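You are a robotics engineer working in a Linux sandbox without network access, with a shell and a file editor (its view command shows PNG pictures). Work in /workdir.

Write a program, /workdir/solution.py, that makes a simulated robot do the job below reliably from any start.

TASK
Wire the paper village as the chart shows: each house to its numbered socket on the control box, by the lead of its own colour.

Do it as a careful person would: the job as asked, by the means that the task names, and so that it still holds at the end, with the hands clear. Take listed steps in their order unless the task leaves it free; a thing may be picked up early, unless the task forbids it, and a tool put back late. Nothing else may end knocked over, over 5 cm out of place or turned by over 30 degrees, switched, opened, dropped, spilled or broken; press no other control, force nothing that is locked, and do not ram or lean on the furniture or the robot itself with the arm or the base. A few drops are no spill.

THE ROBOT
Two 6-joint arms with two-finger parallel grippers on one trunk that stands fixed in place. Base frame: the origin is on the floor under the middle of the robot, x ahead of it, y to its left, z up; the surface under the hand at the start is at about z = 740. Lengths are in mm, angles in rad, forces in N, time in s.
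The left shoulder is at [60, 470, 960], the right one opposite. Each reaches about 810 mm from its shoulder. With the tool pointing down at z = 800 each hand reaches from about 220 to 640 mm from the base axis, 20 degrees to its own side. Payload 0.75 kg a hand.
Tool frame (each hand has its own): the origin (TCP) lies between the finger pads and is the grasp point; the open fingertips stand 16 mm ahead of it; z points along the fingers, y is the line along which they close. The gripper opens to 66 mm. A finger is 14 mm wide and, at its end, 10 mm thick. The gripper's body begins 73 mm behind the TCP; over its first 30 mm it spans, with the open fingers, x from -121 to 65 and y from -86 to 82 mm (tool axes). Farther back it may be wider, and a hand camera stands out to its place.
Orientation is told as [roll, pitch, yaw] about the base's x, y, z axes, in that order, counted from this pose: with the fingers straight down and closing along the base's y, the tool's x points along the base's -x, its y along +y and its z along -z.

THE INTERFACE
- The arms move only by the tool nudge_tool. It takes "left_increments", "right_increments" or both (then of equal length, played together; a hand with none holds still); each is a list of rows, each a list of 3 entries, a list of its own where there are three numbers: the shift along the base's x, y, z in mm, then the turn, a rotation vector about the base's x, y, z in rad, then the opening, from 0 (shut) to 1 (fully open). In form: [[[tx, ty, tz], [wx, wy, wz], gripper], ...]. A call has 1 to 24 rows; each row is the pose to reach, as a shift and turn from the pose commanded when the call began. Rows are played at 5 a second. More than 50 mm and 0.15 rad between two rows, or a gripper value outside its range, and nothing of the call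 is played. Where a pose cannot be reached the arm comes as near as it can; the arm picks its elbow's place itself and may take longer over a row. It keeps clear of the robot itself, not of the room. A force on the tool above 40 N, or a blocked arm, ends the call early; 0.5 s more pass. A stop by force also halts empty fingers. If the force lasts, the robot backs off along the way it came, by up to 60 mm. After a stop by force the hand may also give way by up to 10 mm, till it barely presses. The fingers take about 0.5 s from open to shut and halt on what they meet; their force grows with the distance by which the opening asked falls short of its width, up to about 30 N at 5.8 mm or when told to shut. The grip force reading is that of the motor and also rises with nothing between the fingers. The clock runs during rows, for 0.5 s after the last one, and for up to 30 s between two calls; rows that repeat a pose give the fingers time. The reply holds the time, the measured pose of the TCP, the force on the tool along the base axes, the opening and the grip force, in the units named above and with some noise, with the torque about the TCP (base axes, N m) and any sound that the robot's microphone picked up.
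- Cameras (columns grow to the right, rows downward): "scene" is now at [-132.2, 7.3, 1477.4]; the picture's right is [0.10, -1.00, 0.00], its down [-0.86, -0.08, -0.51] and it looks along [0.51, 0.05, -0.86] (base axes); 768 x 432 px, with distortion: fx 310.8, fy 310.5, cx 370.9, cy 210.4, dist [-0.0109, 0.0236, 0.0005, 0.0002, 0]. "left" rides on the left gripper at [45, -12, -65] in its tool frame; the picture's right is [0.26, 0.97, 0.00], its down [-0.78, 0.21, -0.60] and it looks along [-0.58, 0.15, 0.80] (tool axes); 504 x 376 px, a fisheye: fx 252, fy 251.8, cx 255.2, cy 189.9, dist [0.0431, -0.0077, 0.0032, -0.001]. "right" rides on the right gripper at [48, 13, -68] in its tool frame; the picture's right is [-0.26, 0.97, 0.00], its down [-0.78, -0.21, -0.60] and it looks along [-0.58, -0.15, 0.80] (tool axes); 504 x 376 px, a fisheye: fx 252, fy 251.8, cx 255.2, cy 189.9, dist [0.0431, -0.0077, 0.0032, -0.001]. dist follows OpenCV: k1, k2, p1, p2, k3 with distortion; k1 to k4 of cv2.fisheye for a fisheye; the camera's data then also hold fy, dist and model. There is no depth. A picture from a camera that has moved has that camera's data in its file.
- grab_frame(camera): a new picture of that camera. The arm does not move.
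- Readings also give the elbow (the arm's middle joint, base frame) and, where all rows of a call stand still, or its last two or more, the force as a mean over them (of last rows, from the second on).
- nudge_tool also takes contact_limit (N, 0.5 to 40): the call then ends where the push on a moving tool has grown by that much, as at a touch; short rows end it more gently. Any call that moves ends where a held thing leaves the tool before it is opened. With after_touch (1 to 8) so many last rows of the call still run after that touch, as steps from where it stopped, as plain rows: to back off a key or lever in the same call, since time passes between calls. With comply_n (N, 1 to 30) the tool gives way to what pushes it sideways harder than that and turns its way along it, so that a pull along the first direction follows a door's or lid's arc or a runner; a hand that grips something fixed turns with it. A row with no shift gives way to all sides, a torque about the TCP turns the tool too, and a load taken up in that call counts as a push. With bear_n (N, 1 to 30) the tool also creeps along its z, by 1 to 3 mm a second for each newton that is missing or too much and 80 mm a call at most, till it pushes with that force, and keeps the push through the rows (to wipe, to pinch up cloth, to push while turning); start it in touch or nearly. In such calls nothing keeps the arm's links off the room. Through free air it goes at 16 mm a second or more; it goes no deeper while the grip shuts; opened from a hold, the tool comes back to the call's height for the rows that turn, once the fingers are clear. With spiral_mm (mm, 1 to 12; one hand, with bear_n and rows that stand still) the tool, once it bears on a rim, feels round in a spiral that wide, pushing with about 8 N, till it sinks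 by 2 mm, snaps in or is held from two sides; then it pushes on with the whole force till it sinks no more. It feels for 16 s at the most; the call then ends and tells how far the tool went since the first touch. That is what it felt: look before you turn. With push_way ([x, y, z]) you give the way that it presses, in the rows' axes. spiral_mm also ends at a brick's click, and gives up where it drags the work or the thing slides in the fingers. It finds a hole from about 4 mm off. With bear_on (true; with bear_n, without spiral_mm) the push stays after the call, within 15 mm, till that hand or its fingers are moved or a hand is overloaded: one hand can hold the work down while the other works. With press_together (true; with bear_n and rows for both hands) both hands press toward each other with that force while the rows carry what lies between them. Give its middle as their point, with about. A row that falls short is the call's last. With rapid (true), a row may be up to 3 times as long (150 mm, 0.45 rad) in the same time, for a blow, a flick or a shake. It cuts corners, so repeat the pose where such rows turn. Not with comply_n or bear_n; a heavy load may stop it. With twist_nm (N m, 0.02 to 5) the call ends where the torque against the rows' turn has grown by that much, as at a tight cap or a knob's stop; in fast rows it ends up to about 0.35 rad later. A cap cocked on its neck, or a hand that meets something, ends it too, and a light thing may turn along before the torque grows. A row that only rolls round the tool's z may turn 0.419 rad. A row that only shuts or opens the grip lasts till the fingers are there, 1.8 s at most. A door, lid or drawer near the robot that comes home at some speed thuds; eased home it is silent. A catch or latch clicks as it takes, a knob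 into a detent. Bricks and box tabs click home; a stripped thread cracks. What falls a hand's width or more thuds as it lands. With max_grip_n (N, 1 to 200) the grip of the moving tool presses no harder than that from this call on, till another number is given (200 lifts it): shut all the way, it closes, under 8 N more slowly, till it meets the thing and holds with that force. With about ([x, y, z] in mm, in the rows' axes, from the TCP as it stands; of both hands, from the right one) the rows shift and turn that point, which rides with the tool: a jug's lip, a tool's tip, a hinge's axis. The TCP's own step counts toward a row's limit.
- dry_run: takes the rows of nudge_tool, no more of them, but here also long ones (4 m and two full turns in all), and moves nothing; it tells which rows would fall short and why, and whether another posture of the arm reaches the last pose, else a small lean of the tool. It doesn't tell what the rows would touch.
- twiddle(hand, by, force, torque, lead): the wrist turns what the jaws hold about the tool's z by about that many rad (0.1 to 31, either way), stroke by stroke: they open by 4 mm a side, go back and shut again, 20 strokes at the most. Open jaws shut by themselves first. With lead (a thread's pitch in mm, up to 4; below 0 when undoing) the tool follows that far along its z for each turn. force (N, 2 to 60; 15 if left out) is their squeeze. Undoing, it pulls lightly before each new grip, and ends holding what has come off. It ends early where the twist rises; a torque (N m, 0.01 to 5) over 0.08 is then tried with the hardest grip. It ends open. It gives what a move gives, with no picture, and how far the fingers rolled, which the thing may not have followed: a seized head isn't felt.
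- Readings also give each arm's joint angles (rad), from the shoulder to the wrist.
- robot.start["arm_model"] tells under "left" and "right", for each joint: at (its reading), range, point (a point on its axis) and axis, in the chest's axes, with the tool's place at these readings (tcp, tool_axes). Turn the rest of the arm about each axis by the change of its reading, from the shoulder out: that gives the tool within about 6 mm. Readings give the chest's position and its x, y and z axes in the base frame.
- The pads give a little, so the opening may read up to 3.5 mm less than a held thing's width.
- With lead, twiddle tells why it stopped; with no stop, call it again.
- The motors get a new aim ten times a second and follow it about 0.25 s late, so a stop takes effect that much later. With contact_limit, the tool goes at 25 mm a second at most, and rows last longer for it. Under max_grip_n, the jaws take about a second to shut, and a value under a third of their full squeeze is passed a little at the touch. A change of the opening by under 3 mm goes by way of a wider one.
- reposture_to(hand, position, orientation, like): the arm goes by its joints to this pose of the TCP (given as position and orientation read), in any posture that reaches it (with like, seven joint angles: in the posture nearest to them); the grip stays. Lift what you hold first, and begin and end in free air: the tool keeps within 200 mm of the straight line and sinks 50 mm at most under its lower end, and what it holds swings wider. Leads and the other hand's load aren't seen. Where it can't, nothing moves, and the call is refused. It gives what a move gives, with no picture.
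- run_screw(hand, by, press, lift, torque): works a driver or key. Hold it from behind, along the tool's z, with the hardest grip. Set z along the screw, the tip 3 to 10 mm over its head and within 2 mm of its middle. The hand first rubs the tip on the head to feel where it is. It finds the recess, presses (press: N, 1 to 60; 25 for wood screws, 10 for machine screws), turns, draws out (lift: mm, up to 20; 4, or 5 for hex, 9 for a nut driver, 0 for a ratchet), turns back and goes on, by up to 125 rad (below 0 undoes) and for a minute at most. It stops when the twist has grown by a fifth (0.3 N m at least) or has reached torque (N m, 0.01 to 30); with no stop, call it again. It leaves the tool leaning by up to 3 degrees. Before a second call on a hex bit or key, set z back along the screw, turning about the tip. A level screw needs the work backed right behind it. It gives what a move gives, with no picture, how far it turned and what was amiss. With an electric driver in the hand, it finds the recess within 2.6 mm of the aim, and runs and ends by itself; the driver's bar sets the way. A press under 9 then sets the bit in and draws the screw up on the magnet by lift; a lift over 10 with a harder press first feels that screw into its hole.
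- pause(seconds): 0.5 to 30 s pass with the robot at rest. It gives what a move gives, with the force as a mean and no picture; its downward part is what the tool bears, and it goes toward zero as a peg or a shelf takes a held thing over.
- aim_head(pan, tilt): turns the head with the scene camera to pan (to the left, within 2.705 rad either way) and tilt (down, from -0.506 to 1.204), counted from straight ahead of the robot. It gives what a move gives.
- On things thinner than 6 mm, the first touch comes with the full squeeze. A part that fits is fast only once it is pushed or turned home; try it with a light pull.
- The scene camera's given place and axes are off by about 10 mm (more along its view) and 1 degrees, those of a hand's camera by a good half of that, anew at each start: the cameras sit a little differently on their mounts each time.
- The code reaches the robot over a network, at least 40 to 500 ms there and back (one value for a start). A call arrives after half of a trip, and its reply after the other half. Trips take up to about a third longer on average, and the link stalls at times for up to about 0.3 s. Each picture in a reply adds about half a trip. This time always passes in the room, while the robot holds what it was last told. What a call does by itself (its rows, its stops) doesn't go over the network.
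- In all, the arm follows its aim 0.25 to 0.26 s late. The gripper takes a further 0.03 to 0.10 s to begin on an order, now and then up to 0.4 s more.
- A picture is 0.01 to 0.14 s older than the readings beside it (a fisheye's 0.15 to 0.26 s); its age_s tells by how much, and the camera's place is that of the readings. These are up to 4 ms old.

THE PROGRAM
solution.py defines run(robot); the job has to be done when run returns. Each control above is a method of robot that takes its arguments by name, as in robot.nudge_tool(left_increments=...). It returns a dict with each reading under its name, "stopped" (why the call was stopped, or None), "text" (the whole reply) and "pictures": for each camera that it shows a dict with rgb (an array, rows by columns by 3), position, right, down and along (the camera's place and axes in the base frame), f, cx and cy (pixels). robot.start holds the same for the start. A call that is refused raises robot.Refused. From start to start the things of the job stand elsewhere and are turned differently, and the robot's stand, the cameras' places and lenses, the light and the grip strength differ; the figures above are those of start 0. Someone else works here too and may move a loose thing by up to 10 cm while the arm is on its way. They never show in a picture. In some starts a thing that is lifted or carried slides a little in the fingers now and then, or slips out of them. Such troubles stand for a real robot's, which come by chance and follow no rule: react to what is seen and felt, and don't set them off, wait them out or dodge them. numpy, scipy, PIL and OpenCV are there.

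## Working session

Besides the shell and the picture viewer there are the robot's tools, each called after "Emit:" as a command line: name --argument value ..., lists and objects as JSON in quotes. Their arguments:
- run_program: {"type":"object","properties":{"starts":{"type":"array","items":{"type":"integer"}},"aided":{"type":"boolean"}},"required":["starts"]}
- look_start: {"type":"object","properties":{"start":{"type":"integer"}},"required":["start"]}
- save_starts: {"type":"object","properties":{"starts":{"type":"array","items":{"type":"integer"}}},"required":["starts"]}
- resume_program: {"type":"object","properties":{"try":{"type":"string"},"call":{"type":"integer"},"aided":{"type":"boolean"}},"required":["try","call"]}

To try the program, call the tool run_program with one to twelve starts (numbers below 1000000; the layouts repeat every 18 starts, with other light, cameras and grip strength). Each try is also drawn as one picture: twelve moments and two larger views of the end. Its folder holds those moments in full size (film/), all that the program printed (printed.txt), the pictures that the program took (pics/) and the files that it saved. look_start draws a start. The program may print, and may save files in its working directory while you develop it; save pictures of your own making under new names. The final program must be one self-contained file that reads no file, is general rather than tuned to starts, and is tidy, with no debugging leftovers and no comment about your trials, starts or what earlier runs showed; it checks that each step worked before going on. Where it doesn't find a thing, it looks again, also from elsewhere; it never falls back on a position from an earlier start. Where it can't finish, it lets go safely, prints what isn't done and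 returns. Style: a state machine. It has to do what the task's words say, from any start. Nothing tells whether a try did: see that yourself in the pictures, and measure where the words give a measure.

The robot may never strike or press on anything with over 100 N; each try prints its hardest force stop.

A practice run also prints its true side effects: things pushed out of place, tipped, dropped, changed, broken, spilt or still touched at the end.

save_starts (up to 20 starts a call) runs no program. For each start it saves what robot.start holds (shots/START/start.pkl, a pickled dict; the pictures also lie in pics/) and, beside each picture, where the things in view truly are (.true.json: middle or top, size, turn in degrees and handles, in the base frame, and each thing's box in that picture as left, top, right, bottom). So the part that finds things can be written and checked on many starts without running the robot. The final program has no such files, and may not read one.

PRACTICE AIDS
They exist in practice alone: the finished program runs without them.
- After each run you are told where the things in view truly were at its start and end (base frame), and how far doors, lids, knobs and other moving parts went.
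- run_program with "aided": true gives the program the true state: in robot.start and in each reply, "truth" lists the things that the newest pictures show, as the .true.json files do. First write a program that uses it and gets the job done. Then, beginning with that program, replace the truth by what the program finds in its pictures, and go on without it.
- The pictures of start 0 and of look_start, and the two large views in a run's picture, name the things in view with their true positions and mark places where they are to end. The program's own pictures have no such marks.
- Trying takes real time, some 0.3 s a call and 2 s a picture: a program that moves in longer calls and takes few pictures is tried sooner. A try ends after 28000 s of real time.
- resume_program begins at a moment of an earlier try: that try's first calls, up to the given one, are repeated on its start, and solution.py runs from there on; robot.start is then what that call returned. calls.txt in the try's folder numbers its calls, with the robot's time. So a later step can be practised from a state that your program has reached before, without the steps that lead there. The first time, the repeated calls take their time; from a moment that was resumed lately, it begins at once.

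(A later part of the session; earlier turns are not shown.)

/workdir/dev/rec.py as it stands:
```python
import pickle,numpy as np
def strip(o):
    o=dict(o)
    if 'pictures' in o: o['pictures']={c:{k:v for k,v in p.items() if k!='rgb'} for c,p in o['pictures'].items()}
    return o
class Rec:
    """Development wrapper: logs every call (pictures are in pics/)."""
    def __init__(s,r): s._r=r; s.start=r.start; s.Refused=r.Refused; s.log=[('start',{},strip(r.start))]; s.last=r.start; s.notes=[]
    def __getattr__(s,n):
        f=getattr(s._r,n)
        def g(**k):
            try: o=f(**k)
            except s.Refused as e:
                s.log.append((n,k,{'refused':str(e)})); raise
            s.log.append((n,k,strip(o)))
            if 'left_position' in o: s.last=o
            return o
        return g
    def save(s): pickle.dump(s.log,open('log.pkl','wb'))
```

Emit:
run_program --starts '[78,79,80,81,82,83,84,85,86,87,88,89]' --aided false

```text
start 78: the program ran to its end; ended at 528 s after 315 calls; force stops 0; side effects: none; picture: runs/026_start78/film.png
truly, at the start (base frame, mm): green lead middle [255.0, -53.0, 743.0]; green plug middle [258.0, 210.0, 746.0], turned 0.0 degrees; green plug middle [252.0, -315.0, 746.0], turned 0.0 degrees; red lead middle [339.0, -192.0, 743.0]; red plug middle [299.0, 67.0, 746.0], turned 4.0 degrees; red plug middle [383.0, -450.0, 746.0], turned 9.0 degrees; pink lead middle [324.0, 51.0, 744.0]; pink plug middle [322.0, 313.0, 747.0], turned 2.0 degrees; pink plug middle [342.0, -211.0, 747.0], turned 1.0 degrees; yellow lead middle [327.0, -85.0, 743.0]; yellow plug middle [355.0, 175.0, 746.0], turned -4.0 degrees; yellow plug middle [302.0, -346.0, 746.0], turned -4.0 degrees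; blue lead middle [430.0, -61.0, 743.0]; blue plug middle [430.0, 201.0, 746.0], turned 0.0 degrees; blue plug middle [430.0, -324.0, 746.0], turned 0.0 degrees; wiring chart middle [747.0, 69.0, 903.0], turned -84.0 degrees
truly, at the end (base frame, mm): green lead middle [342.0, -105.0, 755.0]; green plug middle [458.0, 46.0, 774.0], turned -89.0 degrees; green plug middle [458.0, -260.0, 774.0], turned 88.0 degrees; red lead middle [383.0, 76.0, 761.0]; red plug middle [458.0, 280.0, 774.0], turned 93.0 degrees; red plug middle [458.0, -26.0, 774.0], turned 90.0 degrees; pink lead middle [379.0, -156.0, 759.0]; pink plug middle [458.0, 10.0, 774.0], turned -93.0 degrees; pink plug middle [458.0, -370.0, 774.0], turned -91.0 degrees; yellow lead middle [347.0, 71.0, 753.0]; yellow plug middle [457.0, 170.0, 774.0], turned -99.0 degrees; yellow plug middle [458.0, 82.0, 774.0], turned 91.0 degrees; blue lead middle [334.0, -66.0, 750.0]; blue plug middle [458.0, -62.0, 774.0], turned -91.0 degrees; blue plug middle [458.0, -150.0, 774.0], turned 90.0 degrees; wiring chart middle [747.0, 69.0, 903.0], turned -84.0 degrees
houses: red yellow blue green pink - sockets 1 to 5: yellow green pink red blue
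done: every house is wired to its socket

start 79: the program ran to its end; ended at 524 s after 294 calls; force stops 0; side effects: none; picture: runs/026_start79/film.png
truly, at the start (base frame, mm): green lead middle [274.0, 110.0, 743.0]; green plug middle [321.0, 368.0, 746.0], turned -10.0 degrees; green plug middle [227.0, -149.0, 746.0], turned -10.0 degrees; red lead middle [325.0, -140.0, 743.0]; red plug middle [299.0, 122.0, 746.0], turned 6.0 degrees; red plug middle [350.0, -401.0, 746.0], turned 6.0 degrees; pink lead middle [341.0, 108.0, 743.0]; pink plug middle [361.0, 370.0, 746.0], turned -4.0 degrees; pink plug middle [320.0, -154.0, 746.0], turned -4.0 degrees; yellow lead middle [382.0, -96.0, 743.0]; yellow plug middle [356.0, 164.0, 746.0], turned 6.0 degrees; yellow plug middle [410.0, -355.0, 746.0], turned 5.0 degrees; blue lead middle [415.0, -27.0, 743.0]; blue plug middle [371.0, 232.0, 746.0], turned 2.0 degrees; blue plug middle [459.0, -285.0, 747.0], turned 4.0 degrees; wiring chart middle [746.0, -20.0, 903.0], turned -84.0 degrees
truly, at the end (base frame, mm): green lead middle [343.0, -101.0, 754.0]; green plug middle [458.0, 46.0, 774.0], turned -93.0 degrees; green plug middle [458.0, -260.0, 774.0], turned -97.0 degrees; red lead middle [369.0, 82.0, 761.0]; red plug middle [458.0, 280.0, 774.0], turned 94.0 degrees; red plug middle [458.0, -26.0, 774.0], turned 91.0 degrees; pink lead middle [371.0, -163.0, 757.0]; pink plug middle [458.0, 10.0, 774.0], turned -94.0 degrees; yellow lead middle [378.0, 43.0, 760.0]; yellow plug middle [458.0, 170.0, 774.0], turned 95.0 degrees; yellow plug middle [458.0, 82.0, 774.0], turned 90.0 degrees; blue lead middle [359.0, -49.0, 756.0]; blue plug middle [457.0, -61.0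, 774.0], turned -93.0 degrees; blue plug middle [458.0, -150.0, 774.0], turned 83.0 degrees
houses: red yellow blue green pink - sockets 1 to 5: yellow green pink red blue
done: every house is wired to its socket

start 80: the program ran to its end; ended at 575 s after 317 calls; force stops 0; side effects: none; picture: runs/026_start80/film.png
truly, at the start (base frame, mm): green lead middle [243.0, -87.0, 743.0]; green plug middle [243.0, 176.0, 746.0], turned 0.0 degrees; green plug middle [244.0, -350.0, 746.0], turned 0.0 degrees; red lead middle [288.0, -84.0, 743.0]; red plug middle [298.0, 178.0, 746.0], turned -2.0 degrees; red plug middle [278.0, -347.0, 746.0], turned -2.0 degrees; pink lead middle [424.0, 31.0, 743.0]; pink plug middle [412.0, 293.0, 746.0], turned 3.0 degrees; pink plug middle [436.0, -232.0, 746.0], turned 3.0 degrees; yellow lead middle [340.0, -56.0, 743.0]; yellow plug middle [334.0, 206.0, 746.0], turned 2.0 degrees; yellow plug middle [346.0, -319.0, 746.0], turned 2.0 degrees; blue lead middle [404.0, -120.0, 743.0]; blue plug middle [385.0, 142.0, 746.0], turned 4.0 degrees; blue plug middle [423.0, -383.0, 746.0], turned 4.0 degrees; wiring chart middle [708.0, -94.0, 903.0], turned -93.0 degrees
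truly, at the end (base frame, mm): green lead middle [342.0, -152.0, 755.0]; green plug middle [458.0, -4.0, 773.0], turned -87.0 degrees; green plug middle [458.0, -310.0, 774.0], turned -77.0 degrees; red lead middle [343.0, 70.0, 755.0]; red plug middle [458.0, 230.0, 774.0], turned -91.0 degrees; red plug middle [458.0, -76.0, 774.0], turned 89.0 degrees; pink lead middle [363.0, -229.0, 755.0]; pink plug middle [458.0, -40.0, 774.0], turned -90.0 degrees; pink plug middle [458.0, -420.0, 774.0], turned -91.0 degrees; yellow lead middle [367.0, 1.0, 757.0]; yellow plug middle [458.0, 120.0, 774.0], turned -90.0 degrees; yellow plug middle [458.0, 31.0, 774.0], turned 89.0 degrees; blue lead middle [364.0, -87.0, 755.0]; blue plug middle [458.0, -112.0, 774.0], turned -90.0 degrees; blue plug middle [458.0, -200.0, 774.0], turned 90.0 degrees
houses: red yellow blue green pink - sockets 1 to 5: yellow green pink red blue
done: every house is wired to its socket

start 81: the program ran to its end; ended at 648 s after 300 calls; force stops 0; side effects: none; picture: runs/026_start81/film.png
truly, at the start (base frame, mm): green lead middle [246.0, -126.0, 743.0]; green plug middle [267.0, 134.0, 747.0], turned 0.0 degrees; green plug middle [233.0, -388.0, 746.0], turned -4.0 degrees; red lead middle [248.0, -46.0, 743.0]; red plug middle [226.0, 214.0, 746.0], turned 4.0 degrees; red plug middle [266.0, -306.0, 746.0], turned 3.0 degrees; pink lead middle [344.0, 67.0, 743.0]; pink plug middle [374.0, 328.0, 746.0], turned -7.0 degrees; pink plug middle [313.0, -193.0, 746.0], turned -2.0 degrees; yellow lead middle [326.0, -12.0, 743.0]; yellow plug middle [315.0, 229.0, 746.0], turned -21.0 degrees; yellow plug middle [363.0, -258.0, 746.0], turned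 -9.0 degrees; blue lead middle [413.0, -120.0, 743.0]; blue plug middle [433.0, 142.0, 746.0], turned -4.0 degrees; blue plug middle [393.0, -382.0, 746.0], turned -4.0 degrees; wiring chart middle [752.0, -130.0, 903.0], turned -93.0 degrees
truly, at the end (base frame, mm): green lead middle [352.0, -84.0, 753.0]; green plug middle [458.0, 46.0, 774.0], turned -92.0 degrees; green plug middle [457.0, -260.0, 775.0], turned 78.0 degrees; red lead middle [360.0, 89.0, 759.0]; red plug middle [457.0, 280.0, 773.0], turned -83.0 degrees; red plug middle [458.0, -26.0, 774.0], turned 89.0 degrees; pink lead middle [368.0, -178.0, 752.0]; pink plug middle [458.0, 10.0, 774.0], turned -91.0 degrees; pink plug middle [457.0, -370.0, 773.0], turned 94.0 degrees; yellow lead middle [331.0, 93.0, 752.0]; yellow plug middle [458.0, 170.0, 774.0], turned -90.0 degrees; yellow plug middle [457.0, 81.0, 774.0], turned -86.0 degrees; blue lead middle [394.0, -130.0, 759.0]; blue plug middle [457.0, -61.0, 774.0], turned -92.0 degrees; blue plug middle [458.0, -150.0, 774.0], turned 92.0 degrees
houses: red yellow blue green pink - sockets 1 to 5: yellow green pink red blue
done: every house is wired to its socket

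start 82: the program ran to its end; ended at 830 s after 461 calls; force stops 0; side effects: none; picture: runs/026_start82/film.png
truly, at the start (base frame, mm): green lead middle [315.0, 55.0, 743.0]; green plug middle [333.0, 317.0, 746.0], turned -4.0 degrees; green plug middle [296.0, -207.0, 746.0], turned -4.0 degrees; red lead middle [394.0, -151.0, 743.0]; red plug middle [337.0, 105.0, 746.0], turned 10.0 degrees; red plug middle [450.0, -406.0, 746.0], turned 12.0 degrees; pink lead middle [349.0, -137.0, 743.0]; pink plug middle [379.0, 123.0, 746.0], turned -4.0 degrees; pink plug middle [322.0, -398.0, 746.0], turned -6.0 degrees; yellow lead middle [401.0, -50.0, 743.0]; yellow plug middle [412.0, 212.0, 746.0], turned -2.0 degrees; yellow plug middle [385.0, -310.0, 746.0], turned 5.0 degrees; blue lead middle [477.0, -50.0, 743.0]; blue plug middle [471.0, 213.0, 746.0], turned 2.0 degrees; blue plug middle [483.0, -313.0, 746.0], turned 2.0 degrees
truly, at the end (base frame, mm): green lead middle [393.0, -102.0, 754.0]; green plug middle [508.0, 46.0, 774.0], turned -91.0 degrees; green plug middle [508.0, -260.0, 774.0], turned 91.0 degrees; red lead middle [404.0, 103.0, 753.0]; red plug middle [507.0, 279.0, 774.0], turned -92.0 degrees; red plug middle [508.0, -26.0, 774.0], turned 90.0 degrees; pink lead middle [433.0, -164.0, 756.0]; pink plug middle [507.0, 10.0, 775.0], turned 92.0 degrees; yellow lead middle [415.0, 57.0, 756.0]; yellow plug middle [508.0, 170.0, 774.0], turned -91.0 degrees; yellow plug middle [507.0, 81.0, 774.0], turned -81.0 degrees; blue lead middle [413.0, -38.0, 752.0]; blue plug middle [507.0, -63.0, 774.0], turned -88.0 degrees; blue plug middle [508.0, -150.0, 774.0], turned 88.0 degrees
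houses: red yellow blue green pink - sockets 1 to 5: yellow green pink red blue
pink lead: plug didn't go in
pink lead: no plug where it can be picked up
pink lead: no plug where it can be picked up
pink lead: no plug where it can be picked up
pink lead: no plug where it can be picked up
pink lead: no plug where it can be picked up
pink lead: no plug where it can be picked up
done: every house is wired to its socket

start 83: the program ran to its end; ended at 948 s after 559 calls; force stops 1, the hardest at 40 N; side effects: none; picture: runs/026_start83/film.png
truly, at the start (base frame, mm): green lead middle [239.0, -61.0, 743.0]; green plug middle [235.0, 202.0, 746.0], turned 1.0 degrees; green plug middle [242.0, -324.0, 746.0], turned 1.0 degrees; red lead middle [277.0, -35.0, 743.0]; red plug middle [273.0, 227.0, 746.0], turned 1.0 degrees; red plug middle [282.0, -298.0, 746.0], turned 1.0 degrees; pink lead middle [335.0, -138.0, 743.0]; pink plug middle [334.0, 125.0, 746.0], turned 0.0 degrees; pink plug middle [335.0, -401.0, 746.0], turned 0.0 degrees; yellow lead middle [416.0, -138.0, 744.0]; yellow plug middle [429.0, 123.0, 746.0], turned -3.0 degrees; yellow plug middle [402.0, -397.0, 746.0], turned -1.0 degrees; blue lead middle [396.0, -57.0, 743.0]; blue plug middle [361.0, 200.0, 746.0], turned 8.0 degrees; blue plug middle [441.0, -314.0, 747.0], turned 3.0 degrees; wiring chart middle [735.0, -115.0, 903.0], turned -82.0 degrees
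truly, at the end (base frame, mm): green lead middle [342.0, -105.0, 754.0]; green plug middle [458.0, 46.0, 775.0], turned -92.0 degrees; green plug middle [458.0, -260.0, 774.0], turned -103.0 degrees; red lead middle [343.0, 118.0, 755.0]; red plug middle [458.0, 280.0, 775.0], turned -93.0 degrees; red plug middle [458.0, -27.0, 774.0], turned 90.0 degrees; pink lead middle [365.0, -180.0, 754.0]; pink plug middle [457.0, 11.0, 774.0], turned 87.0 degrees; yellow lead middle [406.0, 50.0, 758.0]; yellow plug middle [458.0, 82.0, 774.0], turned -90.0 degrees; yellow plug middle [458.0, 170.0, 774.0], turned 92.0 degrees; blue lead middle [410.0, -39.0, 753.0]; blue plug middle [458.0, -62.0, 774.0], turned -90.0 degrees; blue plug middle [457.0, -150.0, 774.0], turned 100.0 degrees
houses: red yellow blue green pink - sockets 1 to 5: yellow green pink red blue
yellow lead: plug not gripped
hindered: stopped in row 7 (left hand): the force on the tool passed its limit at 40 N (the readings are from after the stop); the commanded pose is now the measured one
done: every house is wired to its socket

start 84: the program ran to its end; ended at 777 s after 413 calls; force stops 0; side effects: none; picture: runs/026_start84/film.png
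truly, at the start (base frame, mm): green lead middle [228.0, -221.0, 743.0]; green plug middle [224.0, 42.0, 746.0], turned 1.0 degrees; green plug middle [232.0, -484.0, 746.0], turned 1.0 degrees; red lead middle [405.0, -272.0, 743.0]; red plug middle [440.0, -11.0, 747.0], turned -8.0 degrees; red plug middle [366.0, -533.0, 747.0], turned -8.0 degrees; pink lead middle [312.0, -182.0, 743.0]; pink plug middle [330.0, 80.0, 746.0], turned -4.0 degrees; pink plug middle [293.0, -444.0, 746.0], turned -4.0 degrees; yellow lead middle [403.0, -238.0, 743.0]; yellow plug middle [382.0, 11.0, 746.0], turned 2.0 degrees; yellow plug middle [419.0, -484.0, 747.0], turned -20.0 degrees; blue lead middle [391.0, -150.0, 744.0]; blue plug middle [394.0, 111.0, 746.0], turned -5.0 degrees; blue plug middle [381.0, -410.0, 750.0], turned 4.0 degrees
truly, at the end (base frame, mm): green lead middle [342.0, -205.0, 755.0]; green plug middle [458.0, -54.0, 774.0], turned -90.0 degrees; green plug middle [458.0, -360.0, 774.0], turned 65.0 degrees; red lead middle [363.0, -11.0, 760.0]; red plug middle [458.0, 180.0, 774.0], turned 94.0 degrees; red plug middle [457.0, -126.0, 775.0], turned 85.0 degrees; pink lead middle [367.0, -274.0, 754.0]; pink plug middle [458.0, -90.0, 774.0], turned -90.0 degrees; pink plug middle [458.0, -470.0, 774.0], turned 90.0 degrees; yellow lead middle [353.0, -31.0, 757.0]; yellow plug middle [457.0, 70.0, 774.0], turned -88.0 degrees; yellow plug middle [458.0, -18.0, 774.0], turned 91.0 degrees; blue lead middle [363.0, -132.0, 755.0]; blue plug middle [458.0, -162.0, 774.0], turned -90.0 degrees; blue plug middle [458.0, -249.0, 774.0], turned -92.0 degrees; wiring chart middle [730.0, -85.0, 903.0], turned -82.0 degrees
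houses: red yellow blue green pink - sockets 1 to 5: yellow green pink red blue
red lead: plug not gripped
done: every house is wired to its socket

start 85: the program ran to its end; ended at 536 s after 292 calls; force stops 0; side effects: none; picture: runs/026_start85/film.png
truly, at the start (base frame, mm): green lead middle [283.0, 64.0, 743.0]; green plug middle [320.0, 323.0, 746.0], turned -8.0 degrees; green plug middle [246.0, -196.0, 747.0], turned -7.0 degrees; red lead middle [259.0, -117.0, 743.0]; red plug middle [274.0, 144.0, 746.0], turned -3.0 degrees; red plug middle [251.0, -378.0, 746.0], turned -1.0 degrees; pink lead middle [289.0, -57.0, 743.0]; pink plug middle [318.0, 204.0, 746.0], turned -6.0 degrees; pink plug middle [262.0, -319.0, 746.0], turned -6.0 degrees; yellow lead middle [374.0, -125.0, 743.0]; yellow plug middle [359.0, 137.0, 746.0], turned 3.0 degrees; yellow plug middle [389.0, -388.0, 746.0], turned 3.0 degrees; blue lead middle [426.0, -95.0, 743.0]; blue plug middle [420.0, 168.0, 746.0], turned 1.0 degrees; blue plug middle [431.0, -357.0, 746.0], turned 1.0 degrees
truly, at the end (base frame, mm): green lead middle [347.0, -91.0, 754.0]; green plug middle [458.0, 46.0, 774.0], turned -91.0 degrees; green plug middle [458.0, -260.0, 774.0], turned 98.0 degrees; red lead middle [348.0, 109.0, 756.0]; red plug middle [458.0, 280.0, 773.0], turned -86.0 degrees; red plug middle [458.0, -26.0, 774.0], turned 88.0 degrees; pink lead middle [365.0, -177.0, 755.0]; pink plug middle [458.0, 10.0, 774.0], turned -92.0 degrees; pink plug middle [458.0, -370.0, 774.0], turned 93.0 degrees; yellow lead middle [361.0, 55.0, 754.0]; yellow plug middle [458.0, 170.0, 774.0], turned 90.0 degrees; yellow plug middle [457.0,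 81.0, 774.0], turned 94.0 degrees; blue lead middle [350.0, -43.0, 753.0]; blue plug middle [458.0, -62.0, 774.0], turned -90.0 degrees; blue plug middle [458.0, -150.0, 774.0], turned 90.0 degrees; wiring chart middle [742.0, -151.0, 903.0], turned -101.0 degrees
houses: red yellow blue green pink - sockets 1 to 5: yellow green pink red blue
done: every house is wired to its socket

start 86: the program ran to its end; ended at 623 s after 349 calls; force stops 1, the hardest at 40 N; side effects: none; picture: runs/026_start86/film.png
truly, at the start (base frame, mm): green lead middle [245.0, 5.0, 743.0]; green plug middle [262.0, 267.0, 746.0], turned -4.0 degrees; green plug middle [227.0, -257.0, 746.0], turned -4.0 degrees; red lead middle [301.0, -127.0, 743.0]; red plug middle [277.0, 135.0, 746.0], turned 5.0 degrees; red plug middle [324.0, -389.0, 746.0], turned 5.0 degrees; pink lead middle [376.0, -153.0, 743.0]; pink plug middle [327.0, 103.0, 746.0], turned 22.0 degrees; pink plug middle [382.0, -414.0, 746.0], turned -3.0 degrees; yellow lead middle [428.0, 61.0, 743.0]; yellow plug middle [378.0, 314.0, 746.0], turned 4.0 degrees; yellow plug middle [453.0, -193.0, 746.0], turned -11.0 degrees; blue lead middle [408.0, -59.0, 743.0]; blue plug middle [411.0, 200.0, 746.0], turned 8.0 degrees; blue plug middle [414.0, -319.0, 746.0], turned 3.0 degrees; wiring chart middle [704.0, -179.0, 903.0], turned -84.0 degrees
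truly, at the end (base frame, mm): green lead middle [344.0, -98.0, 755.0]; green plug middle [458.0, 46.0, 774.0], turned -91.0 degrees; green plug middle [458.0, -260.0, 775.0], turned 83.0 degrees; red lead middle [346.0, 130.0, 758.0]; red plug middle [458.0, 280.0, 774.0], turned 90.0 degrees; red plug middle [458.0, -26.0, 775.0], turned 71.0 degrees; pink lead middle [366.0, -176.0, 754.0]; pink plug middle [458.0, 10.0, 774.0], turned -90.0 degrees; pink plug middle [456.0, -370.0, 775.0], turned -81.0 degrees; yellow lead middle [324.0, 128.0, 754.0]; yellow plug middle [458.0, 170.0, 774.0], turned 90.0 degrees; yellow plug middle [458.0, 82.0, 774.0], turned 89.0 degrees; blue lead middle [383.0, -79.0, 758.0]; blue plug middle [457.0, -62.0, 773.0], turned -22.0 degrees; blue plug middle [458.0, -150.0, 774.0], turned -89.0 degrees; wiring chart middle [704.0, -179.0, 903.0], turned -84.0 degrees
houses: red yellow blue green pink - sockets 1 to 5: yellow green pink red blue
hindered: stopped in row 1 (left hand): the force on the tool passed its limit at 40 N (the readings are from after the stop); the commanded pose is now the measured one
done: every house is wired to its socket

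start 87: the program ran to its end; ended at 511 s after 289 calls; force stops 0; side effects: none; picture: runs/026_start87/film.png
truly, at the start (base frame, mm): green lead middle [326.0, 12.0, 743.0]; green plug middle [377.0, 266.0, 746.0], turned -8.0 degrees; green plug middle [277.0, -244.0, 746.0], turned -11.0 degrees; red lead middle [311.0, -84.0, 743.0]; red plug middle [327.0, 176.0, 746.0], turned -13.0 degrees; red plug middle [299.0, -344.0, 746.0], turned -7.0 degrees; pink lead middle [377.0, -110.0, 743.0]; pink plug middle [384.0, 152.0, 746.0], turned -1.0 degrees; pink plug middle [369.0, -373.0, 746.0], turned -1.0 degrees; yellow lead middle [414.0, -173.0, 743.0]; yellow plug middle [436.0, 89.0, 746.0], turned -5.0 degrees; yellow plug middle [392.0, -435.0, 746.0], turned -5.0 degrees; blue lead middle [481.0, -26.0, 743.0]; blue plug middle [482.0, 236.0, 746.0], turned 0.0 degrees; blue plug middle [480.0, -289.0, 746.0], turned 0.0 degrees
truly, at the end (base frame, mm): green lead middle [397.0, -139.0, 754.0]; green plug middle [508.0, -4.0, 774.0], turned -91.0 degrees; green plug middle [508.0, -310.0, 774.0], turned 93.0 degrees; red lead middle [393.0, 67.0, 754.0]; red plug middle [508.0, 230.0, 774.0], turned -88.0 degrees; red plug middle [508.0, -76.0, 774.0], turned 91.0 degrees; pink lead middle [421.0, -217.0, 753.0]; pink plug middle [507.0, -39.0, 774.0], turned -93.0 degrees; pink plug middle [507.0, -420.0, 773.0], turned 93.0 degrees; yellow lead middle [427.0, -11.0, 758.0]; yellow plug middle [508.0, 120.0, 774.0], turned 90.0 degrees; yellow plug middle [507.0, 31.0, 774.0], turned 92.0 degrees; blue lead middle [394.0, -99.0, 756.0]; blue plug middle [508.0, -112.0, 774.0], turned -90.0 degrees; blue plug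 middle [508.0, -200.0, 774.0], turned 90.0 degrees
houses: red yellow blue green pink - sockets 1 to 5: yellow green pink red blue
done: every house is wired to its socket

start 88: the program ran to its end; ended at 2158 s after 1147 calls; force stops 0; side effects: none; picture: runs/026_start88/film.png
truly, at the start (base frame, mm): green lead middle [236.0, -100.0, 743.0]; green plug middle [224.0, 162.0, 746.0], turned 3.0 degrees; green plug middle [248.0, -363.0, 746.0], turned 3.0 degrees; red lead middle [398.0, 65.0, 744.0]; red plug middle [344.0, 320.0, 746.0], turned 10.0 degrees; red plug middle [460.0, -188.0, 747.0], turned 5.0 degrees; pink lead middle [392.0, -134.0, 743.0]; pink plug middle [442.0, 114.0, 746.0], turned 2.0 degrees; pink plug middle [362.0, -390.0, 746.0], turned -9.0 degrees; yellow lead middle [354.0, -55.0, 743.0]; yellow plug middle [350.0, 208.0, 747.0], turned 1.0 degrees; yellow plug middle [355.0, -318.0, 746.0], turned -2.0 degrees; blue lead middle [428.0, -74.0, 743.0]; blue plug middle [406.0, 188.0, 746.0], turned 3.0 degrees; blue plug middle [435.0, -335.0, 746.0], turned 4.0 degrees
truly, at the end (base frame, mm): green lead middle [342.0, -106.0, 755.0]; green plug middle [458.0, 46.0, 774.0], turned -90.0 degrees; green plug middle [458.0, -260.0, 774.0], turned 81.0 degrees; red lead middle [342.0, 126.0, 756.0]; red plug middle [457.0, 280.0, 775.0], turned 171.0 degrees; red plug middle [458.0, -26.0, 774.0], turned 88.0 degrees; pink lead middle [398.0, -178.0, 762.0]; pink plug middle [458.0, 10.0, 774.0], turned -89.0 degrees; yellow lead middle [358.0, 63.0, 756.0]; yellow plug middle [458.0, 170.0, 774.0], turned -89.0 degrees; yellow plug middle [457.0, 82.0, 774.0], turned 93.0 degrees; blue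 lead middle [361.0, -34.0, 756.0]; blue plug middle [457.0, -63.0, 774.0], turned -88.0 degrees; blue plug middle [457.0, -149.0, 774.0], turned -92.0 degrees
houses: red yellow blue green pink - sockets 1 to 5: yellow green pink red blue
push ended early: stopped in row 6 (right hand): the arm was blocked; the commanded pose is now the measured one
pink lead: no plug where it can be picked up
pink lead: no plug where it can be picked up
pink lead: no plug where it can be picked up
pink lead: no plug where it can be picked up
push ended early: stopped in row 7 (left hand): the arm was blocked; the commanded pose is now the measured one
pink lead: cable not gripped
red lead: no plug where it can be picked up
red lead: no plug where it can be picked up
push ended early: stopped in row 7 (left hand): the arm was blocked; the commanded pose is now the measured one
done: every house is wired to its socket

start 89: the program ran to its end; ended at 2420 s after 1252 calls; force stops 0; side effects: none; picture: runs/026_start89/film.png
truly, at the start (base frame, mm): green lead middle [360.0, -141.0, 743.0]; green plug middle [405.0, 117.0, 746.0], turned -20.0 degrees; green plug middle [345.0, -403.0, 746.0], turned -1.0 degrees; red lead middle [248.0, -27.0, 743.0]; red plug middle [271.0, 235.0, 746.0], turned -5.0 degrees; red plug middle [225.0, -288.0, 746.0], turned -5.0 degrees; pink lead middle [323.0, 63.0, 743.0]; pink plug middle [311.0, 323.0, 747.0], turned 2.0 degrees; pink plug middle [322.0, -196.0, 747.0], turned -12.0 degrees; yellow lead middle [329.0, -14.0, 743.0]; yellow plug middle [357.0, 247.0, 747.0], turned -4.0 degrees; yellow plug middle [311.0, -276.0, 747.0], turned -4.0 degrees; blue lead middle [422.0, 59.0, 743.0]; blue plug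 middle [415.0, 322.0, 746.0], turned 2.0 degrees; blue plug middle [428.0, -203.0, 746.0], turned 2.0 degrees
truly, at the end (base frame, mm): green lead middle [251.0, 96.0, 746.0]; green plug middle [303.0, 265.0, 747.0], turned -91.0 degrees; green plug middle [392.0, -18.0, 748.0], turned 65.0 degrees; red lead middle [246.0, -26.0, 743.0]; red plug middle [271.0, 236.0, 747.0], turned -5.0 degrees; red plug middle [225.0, -288.0, 747.0], turned -4.0 degrees; pink lead middle [299.0, -116.0, 747.0]; pink plug middle [458.0, 10.0, 774.0], turned -91.0 degrees; pink plug middle [327.0, -330.0, 749.0], turned -110.0 degrees; yellow lead middle [353.0, 74.0, 756.0]; yellow plug middle [457.0, 170.0, 774.0], turned -90.0 degrees; yellow plug middle [458.0, 82.0, 774.0], turned 84.0 degrees; blue lead middle [359.0, 1.0, 745.0]; blue plug middle [380.0, 255.0, 747.0], turned 170.0 degrees; blue plug middle [448.0, -177.0, 746.0], turned 93.0 degrees; wiring chart middle [697.0, -121.0, 903.0], turned -91.0 degrees
houses: red yellow blue green pink - sockets 1 to 5: yellow green pink red blue
green lead: plug didn't go in
green lead: plug didn't go in
blue lead: plug didn't go in
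blue lead: plug didn't go in
blue lead: plug didn't go in
pink lead: plug didn't go in
not done: the red lead isn't plugged into its house
not done: the green lead isn't plugged into socket 2
not done: the red lead isn't plugged into socket 4
not done: the blue lead isn't plugged into socket 5
not done: the blue lead isn't plugged into its house
not done: the green lead isn't plugged into its house
not done: the pink lead isn't plugged into its house
```

View /workdir/runs/026_start89/film.png

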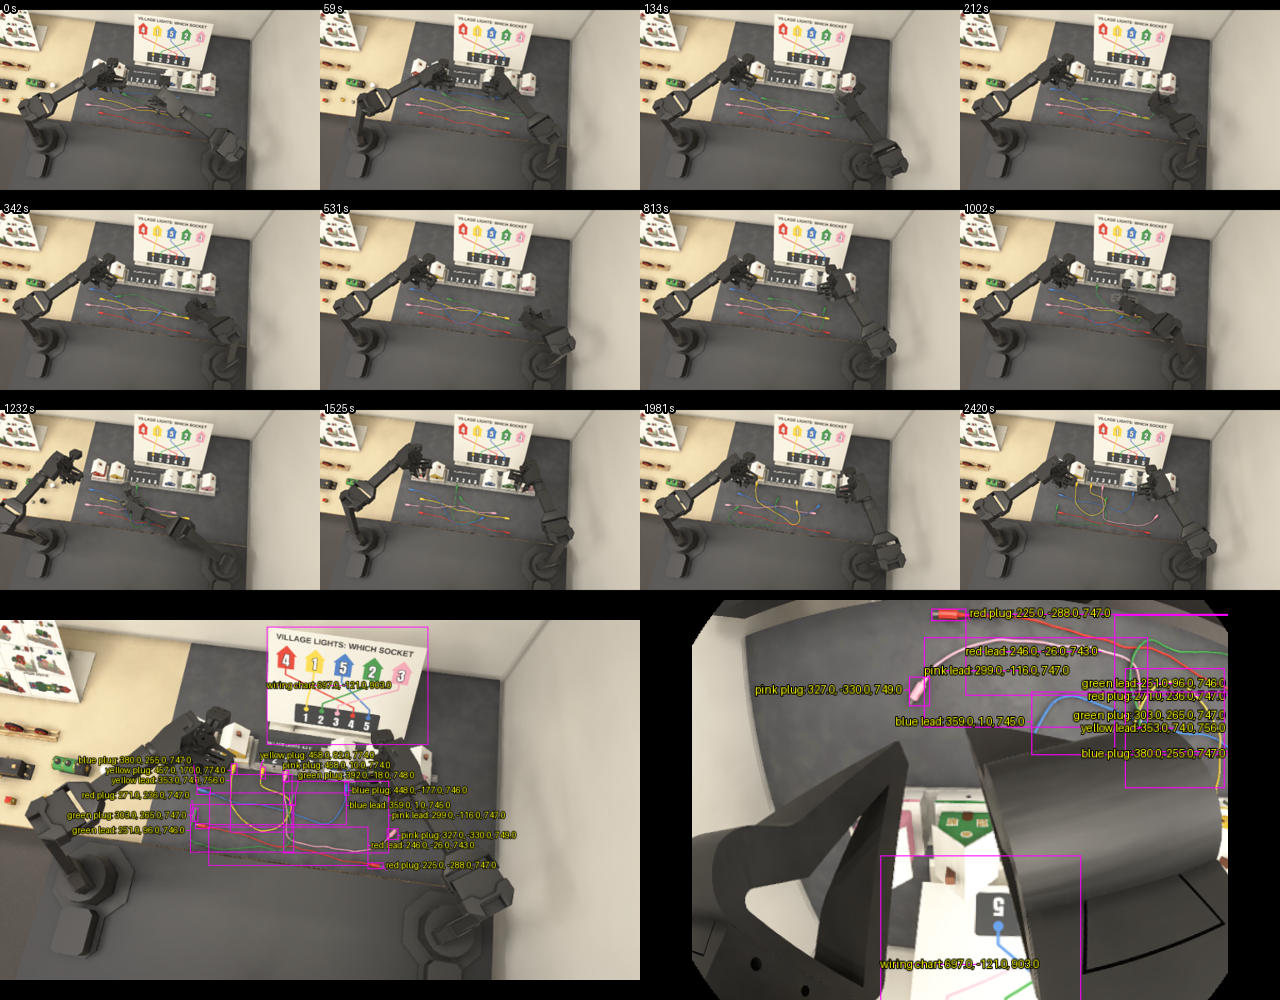

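```bash
cd /workdir/dev; cat t40.py; cat ld.py; cat t31.py; cat lib.py | head -60; ls ../runs/026_start89; head -c 1500 ../runs/026_start89/calls.txt; cat trace.py
```

```text
import glob,cv2,sys,json,numpy as np
from lib import sheet,label
r=sys.argv[1]
fs=[f for f in sorted(glob.glob('/workdir/runs/%s/pics/*.png'%r)) if '/000_' not in f]
calls=[l.split() for l in open('/workdir/runs/%s/calls.txt'%r)]; g=[c for c in calls if c[3]=='grab_frame']
if len(sys.argv)==2:
    for f,c in zip(fs,g):
        p=json.load(open(f[:-3]+'json'))['position']
        if p[2]<930: print(c[0],c[1],f[-6],np.round(p).astype(int),end=' | ')
else:
    ids=sys.argv[2:]; sheet([label(cv2.imread(f)[:,:,::-1],c[0]+' '+c[1]) for f,c in zip(fs,g) if c[0] in ids],3,'v/h.png')
import pickle,sys,glob,time
for f in sorted(glob.glob('/workdir/dev/parts/p*.py')): exec(compile(open(f).read(),f,'exec'))
from lib import sheet,label
np.set_printoptions(suppress=True,precision=1,linewidth=200)
def load(run):
    L=pickle.load(open(run+'/log.pkl','rb')); A={s:Arm(s,L[0][2]) for s in SIDES}; V=[]; T={}
    for i,(n,k,o) in enumerate(L):
        if 'left_position' in o:
            for s in SIDES: A[s].read(o)
        for c,p in o.get('pictures',{}).items():
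            if c in SIDES: v=View(A[c],p); v.i=i; v.truth=o.get('truth',[]); V.append(v)
    return A,V
RUNS=[f'/workdir/runs/014_start{s}' for s in range(9)]+[f'/workdir/runs/015_start{s}' if s!=15 else '/workdir/runs/013_start15' for s in range(9,18)]
def views(run):
    """arms, views (with .i, placed by the corrections of that time) and snaps of a traced run"""
    run='/workdir/runs/'+run
    L=pickle.load(open(run+'/log.pkl','rb')); S=pickle.load(open(run+'/snaps.pkl','rb')); A={s:Arm(s,L[0][2]) for s in SIDES}
    F=dict(zip([i for i,l in enumerate(L) if l[0]=='grab_frame'],[f for f in sorted(glob.glob(run+'/pics/*.png'),key=lambda f:int(f.split('/')[-1].split('_')[0])) if '/000_' not in f]))
    def get(i,side=None):
        n,k,o=L[i]; side=side or k['camera']; p=dict(o['pictures'][side]); p['rgb']=cv2.imread(F[i] if i else run+'/pics/000_%s.png'%side)[:,:,::-1]
        sn=[s for s in S if s[0]>=i] or S[-1:]; sn=sn[0]
        for a,e,w in zip(A.values(),sn[3],sn[4]): a.errors,a.white=e,w
        v=View(A[side],p); v.i=i; v.truth=o.get('truth',[]); v.village=sn[2]; v.seated=sn[5]; return v
    return A,get,L,S
from ld import *
import sys
run=sys.argv[1]; ids=list(map(int,sys.argv[2:]))
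A,get,L,S=views(run)
ids=[i for i in ids if L[i][0]=='grab_frame']
sheet([label(get(i).rgb.astype(np.uint8),i) for i in ids],3,'v/h.png')
import numpy as np, pickle, time, os, sys, cv2
from scipy.spatial.transform import Rotation as Rot
R0=np.diag([-1.,1.,-1.])
def rpy(o): return Rot.from_euler('xyz',o).as_matrix()@R0
def rv(w): return Rot.from_rotvec(w).as_matrix()
def lv(R): return Rot.from_matrix(R).as_rotvec()
class B:
    def __init__(s,robot): s.r=robot; s.last=robot.start; s.log=[('start',{},robot.start)]; s.g={'left':1.,'right':1.}
    def pose(s,h): return np.array(s.last[h+'_position']), rpy(s.last[h+'_orientation'])
    def call(s,name,**k):
        t=time.time(); o=getattr(s.r,name)(**k); 
        if 'left_position' in o: s.last=o
        s.log.append((name,k,o))
        if o.get('stopped'): print(len(s.log)-1,name,'t',o.get('time'),'stop',o.get('stopped'))
        return o
    def pic(s,c): return s.call('grab_frame',camera=c)
    def move(s,h,p,R,g=None,step=30,quiet=False,**k):
        if g is not None: s.g[h]=g
        p0,Ra=s.pose(h); d=np.array(p)-p0; w=Rot.from_matrix(R@Ra.T).as_rotvec()
        n=int(min(24,max(1,np.ceil(np.linalg.norm(d)/step),np.ceil(np.linalg.norm(w)/0.12))))
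        rows=[[list(d*(i+1)/n),list(w*(i+1)/n),s.g[h]] for i in range(n)]
        o=s.call('nudge_tool',**{h+'_increments':rows},**k)
        p1,R1=s.pose(h)
        if not quiet: print(len(s.log)-1,h,np.round(p1,1),'err',np.round(p1-p,1),np.round(np.degrees(Rot.from_matrix(R1@R.T).as_rotvec()),1),'F',o[h+'_wrist_force'],'q',o[h+'_joint angles'])
        return o
    def save(s): pickle.dump(s.log,open('log.pkl','wb'))
class Cam:
    def __init__(s,p):
        s.p=np.array(p['position'],float); s.R=np.array([p['right'],p['down'],p['along']],float).T
        u,_,v=np.linalg.svd(s.R); s.R=u@v
        s.K=np.array([[p['f'],0,p['cx']],[0,p.get('fy',p['f']),p['cy']],[0,0,1.]]); s.d=np.array(p.get('dist',[0]*5),float); s.fish=p.get('model')=='fisheye'
        s.rgb=p.get('rgb')
    def proj(s,X):
        X=np.asarray(X,float); c=(X-s.p)@s.R
        return s.projc(c)
    def projc(s,c):
        if s.fish:
            r=np.hypot(c[...,0],c[...,1])+1e-12; t=np.arctan2(r,c[...,2]); k=s.d
            td=t*(1+k[0]*t**2+k[1]*t**4+k[2]*t**6+k[3]*t**8); x=c[...,0]*td/r; y=c[...,1]*td/r
        else:
            a=c[...,0]/c[...,2]; b=c[...,1]/c[...,2]; r2=a*a+b*b; k1,k2,p1,p2,k3=s.d
            g=1+k1*r2+k2*r2**2+k3*r2**3; x=a*g+2*p1*a*b+p2*(r2+2*a*a); y=b*g+p1*(r2+2*b*b)+2*p2*a*b
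        return np.stack([x*s.K[0,0]+s.K[0,2],y*s.K[1,1]+s.K[1,2]],-1)
    def rayc(s,uv):
        uv=np.asarray(uv,float); sh=uv.shape[:-1]; q=uv.reshape(-1,1,2)
        if s.fish:
            x=(q[:,0,0]-s.K[0,2])/s.K[0,0]; y=(q[:,0,1]-s.K[1,2])/s.K[1,1]; td=np.hypot(x,y)+1e-12; t=td.copy(); k=s.d
            for _ in range(8): t=td/(1+k[0]*t**2+k[1]*t**4+k[2]*t**6+k[3]*t**8)
            r=np.stack([x/td*np.sin(t),y/td*np.sin(t),np.cos(t)],-1)
        else:
            n=cv2.undistortPoints(q,s.K,s.d)[:,0]; r=np.c_[n,np.ones(len(n))]; r/=np.linalg.norm(r,axis=1)[:,None]
        return r.reshape(sh+(3,))
    def ray(s,uv): return s.rayc(uv)@s.R.T
    def onz(s,uv,z):
        r=s.ray(uv); return s.p+r*((z-s.p[2])/r[...,2])[...,None]
def pics(run):
    L=pickle.load(open(run+'/log.pkl','rb')); out=[]; last=L[0][2]
    for i,(n,k,o) in enumerate(L):
        if 'left_position' in o: last=o
        for c,p in o.get('pictures',{}).items(): out.append((i,c,p,last,o.get('truth')))
calls.txt
film
film.png
pics
printed.txt
solution.py
1 3.0 s nudge_tool
2 3.1 s grab_frame
3 3.4 s grab_frame
4 5.1 s nudge_tool
5 5.2 s grab_frame
6 5.6 s grab_frame
7 13.8 s nudge_tool
8 14.0 s grab_frame
9 14.2 s grab_frame
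10 19.0 s nudge_tool
11 19.1 s grab_frame
12 19.4 s grab_frame
13 23.0 s nudge_tool
14 23.1 s grab_frame
15 23.4 s grab_frame
16 29.0 s nudge_tool
17 29.1 s grab_frame
18 29.4 s grab_frame
19 38.8 s nudge_tool
20 39.0 s grab_frame
21 40.3 s grab_frame
22 45.3 s nudge_tool
23 45.5 s grab_frame
24 46.5 s grab_frame
25 51.5 s nudge_tool
26 51.6 s grab_frame
27 52.8 s grab_frame
28 58.5 s nudge_tool
29 58.6 s grab_frame
30 59.8 s grab_frame
31 66.4 s nudge_tool
32 71.7 s nudge_tool
33 71.9 s grab_frame
34 74.6 s nudge_tool
35 76.1 s nudge_tool
36 77.1 s nudge_tool
37 78.2 s nudge_tool
38 79.5 s nudge_tool
39 83.8 s nudge_tool
40 85.3 s nudge_tool
41 88.9 s nudge_tool
42 92.1 s nudge_tool
43 92.2 s grab_frame
44 93.7 s grab_frame
45 100.2 s nudge_tool
46 103.5 s nudge_tool
47 103.7 s grab_frame
48 105.7 s nudge_tool
49 107.1 s nudge_tool
50 108.4 s nudge_tool
51 110.1 s nudge_tool
52 110.3 s grab_frame
53 113.5 s nudge_tool
54 115.4 s nudge_tool
55 117.6 s nudge_tool
56 119.1 s nudge_tool
57 124.8 s nudge_tool
58 124.9 s grab_frame
59 126.2 s grab_frame
60 133.4 s nudge_tool
61 136.6 s nudge_tool
62 136.7 s grab_frame
63 139.4 s nudge_tool
64 140.8 s nudge_tool
65 142.1 s nudge_tool
66 143.8 s nudge_tool
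67 144.0 s grab_frame
68 147.3 s nudge_tool
69 149.2 s nudge_tool
70 150.4 s nudge_tool
71 152.0 s nudge_to
# ---- development trace (not part of the final program)
import sys,time,pickle,traceback; sys.path.insert(0,'/workdir/dev')
from rec import Rec
np.set_printoptions(suppress=True,precision=1,linewidth=200)
exec(open('/workdir/dev/opts.py').read())
class Enough(Exception): pass
def run(robot):
    r=Rec(robot)
    if RESUME:
        import glob
        run_='/workdir/runs/'+RESUME[0]; L=pickle.load(open(run_+'/log.pkl','rb')); S=pickle.load(open(run_+'/snaps.pkl','rb')); now=r.start; r.start=L[0][2]; r.log[0]=('start',{},L[0][2])
    job=Wiring(r)
    if RESUME:
        F=dict(zip([i for i,l in enumerate(L) if l[0]=='grab_frame'],[f for f in sorted(glob.glob(run_+'/pics/*.png')) if '/000_' not in f]))
        A={a.side:a for a in job.arms}; sn=[s for s in S if s[1]=='read_chart'][0]; V=[]
        for a,e in zip(job.arms,sn[3]): a.errors=e
        for i in F:
            if i<=sn[0]:
                side=L[i][1]['camera']; p=dict(L[i][2]['pictures'][side]); p['rgb']=cv2.imread(F[i])[:,:,::-1]; V.append(View(A[side],p)); V[-1].holes=match_holes(V[-1],sn[2],8)
        job.village=calibrate(job.arms,V,sn[2]); last=[l[2] for l in L[:RESUME[1]+1] if 'left_position' in l[2]][-1]
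        for a,w in zip(job.arms,sn[4]): a.white=w; a.read(last); a.aim=a.pose(); a.opening=24.
        job.wanted=dict(zip(HOUSES+SOCKETS,'red yellow blue green pink yellow green pink red blue'.split())); job.find_village=lambda: job.inspect; r.last=last
    pass; f=open('trace.txt','w'); snaps=[]
    D=np.array([1,1,1,57.3,57.3,57.3])
    def T(*a): print('%d t%.0f'%(len(r.log)-1,r.last['time']),*a,file=f,flush=True)
    g=globals(); oprint=print
    def truth(c):
        tr=r.log[-1][2].get('truth',[]); return ' '.join('(%d,%d,%d|%d)'%(*t['centre'],t.get('tilt')) for t in tr if t['name']==c+' plug')
    def state(n):
        o=getattr(job,n)
        def w():
            s=job.step
            if r.last['time']>TMAX or (n=='look_over_table' and len(job.seated)>=NMAX): raise Enough()
            d=''
            if isinstance(s,Pick) and n in('approach','grasp'): d='%s %s hole %d %s yaw %.0f L%.2f stance %s cost %.1f'%(s.arm.side,s.colour,s.hole,s.plug.centre,np.degrees(s.plug.yaw),s.plug.likeness,np.degrees(s.stance),s.cost)
            if n=='push_home': d='%s %s hole %d gap %.1f'%(s.arm.side,s.colour,s.hole,s.gap); oprint(len(r.log)-1,'push_home',d)
            if n=='tug': d='%s %s %s yaw %.0f -> %s stance %s cost %.1f'%(s.arm.side,s.colour,s.point,np.degrees(s.yaw),s.target[:2],np.degrees(s.stance),s.cost)
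            T('==',n,d,'cpu %.0f'%time.process_time())
            snaps.append((len(r.log)-1,n,None if job.village is None else job.village.copy(),[a.errors.copy() for a in job.arms],[a.white for a in job.arms],set(job.seated)))
            if n=='read_chart': T(job.village*[1,1,1,57.3],[(len(a.sightings),a.errors*np.r_[[57.3]*6,1,1,1,[57.3]*3]) for a in job.arms])
            if n in('approach','tug'): T('   plugs',' '.join('%s(%d,%d,%d|%d %.2f)'%(p.colour[0],*p.centre[:2],p.centre[2]-746,np.degrees(p.yaw),p.likeness) for c in COLOURS for p in job.table.plugs(c)))
            return o()
        setattr(job,n,w)
    for n in [n for n in STATES.split() if hasattr(job,n)]: state(n)
    osend=job.send
    def send(rows):
        try: osend(rows)
        finally:
          o=r.last
          for a,p in rows.items():
            e=a.pose()-a.aim; e[3:]=wrap(e[3:])
            T('  ',a.side[0],len(p),a.aim*D,'e',e*D,'F',np.array(o.get(a.side+'_mean force',o[a.side+'_wrist_force'])),'w',a.width,*[l for l in o['text'].split('\n') if not l.startswith(('left_','right_','chest','head ','time','left j','right j','stops so'))])
    job.send=send
    op=job.press
    def press(gaps,forces,*a): op(gaps,forces,*a); T('   press',max(forces),'gap %.1f'%job.gap(),a)
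    job.press=press
    oh=Hold.measure
    def hi(s,v,c): oh(s,v,c); T('   hold',s.offsets*[1,1,1,57.3],'lean %.0f L%.2f'%(np.degrees(s.lean),s.likeness),'holes',list(map(int,v.holes)),truth(c))
    Hold.measure=hi
    os_=gap_of
    def so(v,vil,h,c):
        x=os_(v,vil,h,c)
        if job.step: T('   seat',h,c,'gap',x,truth(c))
        elif x is not None: T('   ins',h,c,'gap',x)
        return x
    g['gap_of']=so
    def pr(*a,**k):
        if 'file' in k: return oprint(*a,**k)
        if a[0]!='houses:' or ' '.join(a[1:6]+a[7:])!='red yellow blue green pink yellow green pink red blue': oprint(len(r.log)-1,*[str(x)[:70] for x in a])
        T('!!',*a)
    g['print']=pr
    if HOOK: exec(open('/workdir/dev/'+HOOK).read(),g); g['hook'](job,r,T)
    try: job.run()
    except Enough: print('cut',sorted(job.seated))
    except Exception: print(traceback.format_exc()[-900:])
    finally: r.save(); pickle.dump(snaps,open('snaps.pkl','wb')); print('rounds',job.counts['rounds'],'t',r.last['time'],'cpu %.0f'%time.process_time())
```

```bash
cd /workdir/dev; python t40.py 026_start89 | cut -c1-6000
```

```text
5 5.2 f [270  90 928] | 8 14.0 f [272 222 903] | 9 14.2 h [ 282 -318  907] | 11 19.1 f [283  83 877] | 12 19.4 h [ 300 -184  882] | 14 23.1 f [306 134 884] | 15 23.4 h [ 328 -240  884] | 33 71.9 h [432 -19 860] | 47 103.7 h [ 355 -324  844] | 52 110.3 h [ 360 -321  847] | 62 136.7 h [ 336 -326  842] | 67 144.0 h [ 340 -324  846] | 76 168.7 h [ 355 -347  842] | 81 175.7 h [ 322 -163  842] | 88 189.8 h [ 324 -163  845] | 97 207.8 h [317 -98 842] | 104 223.7 h [ 318 -103  845] | 108 231.4 h [308 -99 840] | 111 240.9 h [ 311 -101  846] | 116 247.5 h [ 361 -345  846] | 126 268.1 f [ 281 -100  826] | 127 268.8 f [ 281 -108  840] | 141 300.9 f [280 -98 829] | 142 302.3 f [ 275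 -109  832] | 155 331.1 f [270 -95 839] | 156 332.4 f [ 275 -108  851] | 169 363.8 f [293 -98 838] | 170 365.4 f [294 -94 842] | 172 375.8 f [334  57 824] | 177 382.6 f [351  59 854] | 197 428.4 h [ 312 -162  843] | 198 429.8 h [ 319 -157  846] | 206 446.6 h [ 356 -133  824] | 212 459.9 h [ 356 -134  826] | 217 472.5 h [ 356 -134  826] | 232 502.7 h [ 321 -142  843] | 235 515.1 h [ 324 -135  847] | 256 556.1 h [ 316 -140  843] | 262 571.5 h [ 367 -349  843] | 263 573.1 h [ 319 -135  845] | 269 591.5 f [317 236 842] | 274 598.5 f [321 238 844] | 280 611.5 f [337 -14 820] | 281 613.3 f [359 -12 853] | 294 642.4 h [ 334 -102  844] | 295 644.2 h [340 -99 845] | 309 675.9 h [ 312 -100  843] | 310 677.7 h [ 371 -349  847] | 312 686.5 h [315 -98 845] | 331 723.9 h [ 340 -124  842] | 337 736.4 h [ 346 -123  845] | 338 737.8 h [ 357 -348  826] | 340 743.5 h [ 354 -349  823] | 349 760.5 h [ 348 -312  844] | 355 774.0 h [ 348 -315  846] | 359 783.1 h [ 344 -317  843] | 362 792.6 h [ 346 -317  847] | 374 814.5 h [ 304 -292  844] | 376 821.4 h [ 310 -292  848] | 390 844.7 h [ 301 -294  844] | 393 855.8 h [ 307 -293  848] | 411 886.0 h [ 339 -317  846] | 414 892.1 h [ 346 -314  847] | 435 926.2 h [ 361 -301  844] | 441 938.5 h [ 367 -301  846] | 445 943.1 h [ 341 -274  843] | 448 950.8 h [ 342 -275  846] | 461 973.0 h [ 331 -274  842] | 463 976.4 h [ 335 -272  846] | 472 992.3 h [ 298 -254  844] | 478 1005.4 h [ 299 -253  847] | 487 1018.8 h [ 288 -252  844] | 493 1031.4 h [ 291 -250  847] | 503 1047.1 h [ 292 -299  843] | 509 1059.9 h [ 297 -296  847] | 518 1075.5 h [ 290 -299  844] | 524 1089.0 h [ 294 -296  846] | 540 1119.5 h [ 286 -346  847] | 542 1122.9 h [ 292 -346  848] | 546 1127.7 h [ 290 -348  844] | 548 1131.7 h [ 292 -348  848] | 566 1169.3 h [ 321 -234  844] | 567 1170.0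 h [ 326 -231  847] | 581 1197.6 h [ 293 -259  844] | 582 1198.3 h [ 296 -258  847] | 596 1224.6 h [ 323 -286  843] | 597 1225.3 h [ 329 -282  848] | 612 1252.0 h [ 325 -285  843] | 613 1252.6 h [ 331 -283  847] | 627 1280.9 h [ 329 -235  842] | 628 1281.5 h [ 332 -232  846] | 647 1318.6 h [ 328 -235  844] | 649 1322.6 h [ 332 -233  845] | 668 1353.7 h [ 284 -229  844] | 674 1365.1 h [ 289 -228  846] | 682 1376.9 h [ 277 -231  842] | 688 1389.3 h [ 281 -227  853] | 692 1393.8 f [388  -4 840] | 695 1401.3 f [391  -6 847] | 700 1408.1 f [345  25 827] | 706 1420.5 f [369  23 861] | 710 1425.1 h [ 281 -231  844] | 713 1433.0 h [ 291 -229  859] | 726 1453.2 h [ 280 -216  842] | 728 1456.4 h [ 288 -211  846] | 735 1464.6 h [ 321 -208  850] | 739 1475.1 h [ 327 -210  851] | 764 1520.9 h [ 331 -202  850] | 765 1521.7 h [ 336 -199  851] | 770 1528.8 h [ 341 -183  848] | 771 1529.5 h [ 344 -178  852] | 778 1546.6 h [ 356 -164  841] | 786 1565.4 h [ 352 -160  852] | 790 1568.8 h [ 353 -139  840] | 792 1571.4 h [ 355 -136  844] | 796 1577.8 h [ 350 -142  841] | 798 1583.2 h [ 352 -138  843] | 819 1634.5 h [340 -59 838] | 824 1641.1 h [344 -56 842] | 827 1647.1 h [ 359 -241  830] | 836 1667.5 h [ 233 -101  849] | 837 1668.5 h [238 -96 852] | 848 1688.5 h [219 -55 838] | 854 1696.5 h [221 -51 844] | 872 1720.0 h [290  50 834] | 878 1727.8 h [294  51 842] | 891 1752.9 h [294  43 836] | 892 1753.7 h [294  46 841] | 906 1780.0 h [232  90 831] | 907 1781.5 h [228  63 842] | 909 1787.1 h [ 338 -245  785] | 918 1805.9 h [ 285 -183  850] | 921 1812.8 h [ 290 -180  852] | 931 1828.2 h [ 276 -128  841] | 935 1838.6 h [ 278 -126  847] | 947 1862.3 h [276 -94 839] | 950 1870.3 h [278 -97 845] | 970 1906.1 h [314 -55 839] | 976 1920.3 h [318 -47 844] | 994 1949.4 h [320 -41 839] | 997 1955.9 h [328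 -36 844] | 1037 2022.0 f [384  33 862] | 1049 2042.2 h [294 -46 836] | 1050 2043.3 h [298 -45 844] | 1083 2099.4 f [412  45 861] | 1130 2191.2 f [342 130 860] | 1140 2206.7 h [255 -51 839] | 1144 2216.1 h [259 -50 843] | 1149 2222.8 h [ 356 -133  828] | 1170 2265.2 h [ 315 -140  844] | 1171 2265.8 h [ 320 -133  845] | 1173 2269.0 h [ 356 -133  826] | 1174 2269.5 h [ 356 -135  826] | 1177 2277.3 h [ 355 -134  824] | 1182 2284.1 h [ 354 -135  825] | 1185 2290.8 h [ 355 -135  826] | 1191 2298.7 h [ 356 -135  825] | 1211 2339.7 h [ 317 -135  843] | 1212 2340.4 h [ 323 -133  845] | 1228 2372.4 f [354 160 841] | 1233 2379.5 f [358 157 843] | 1239 2392.8 f [340 146 820] | 1240 2393.6 f [359 148 857] | 
```

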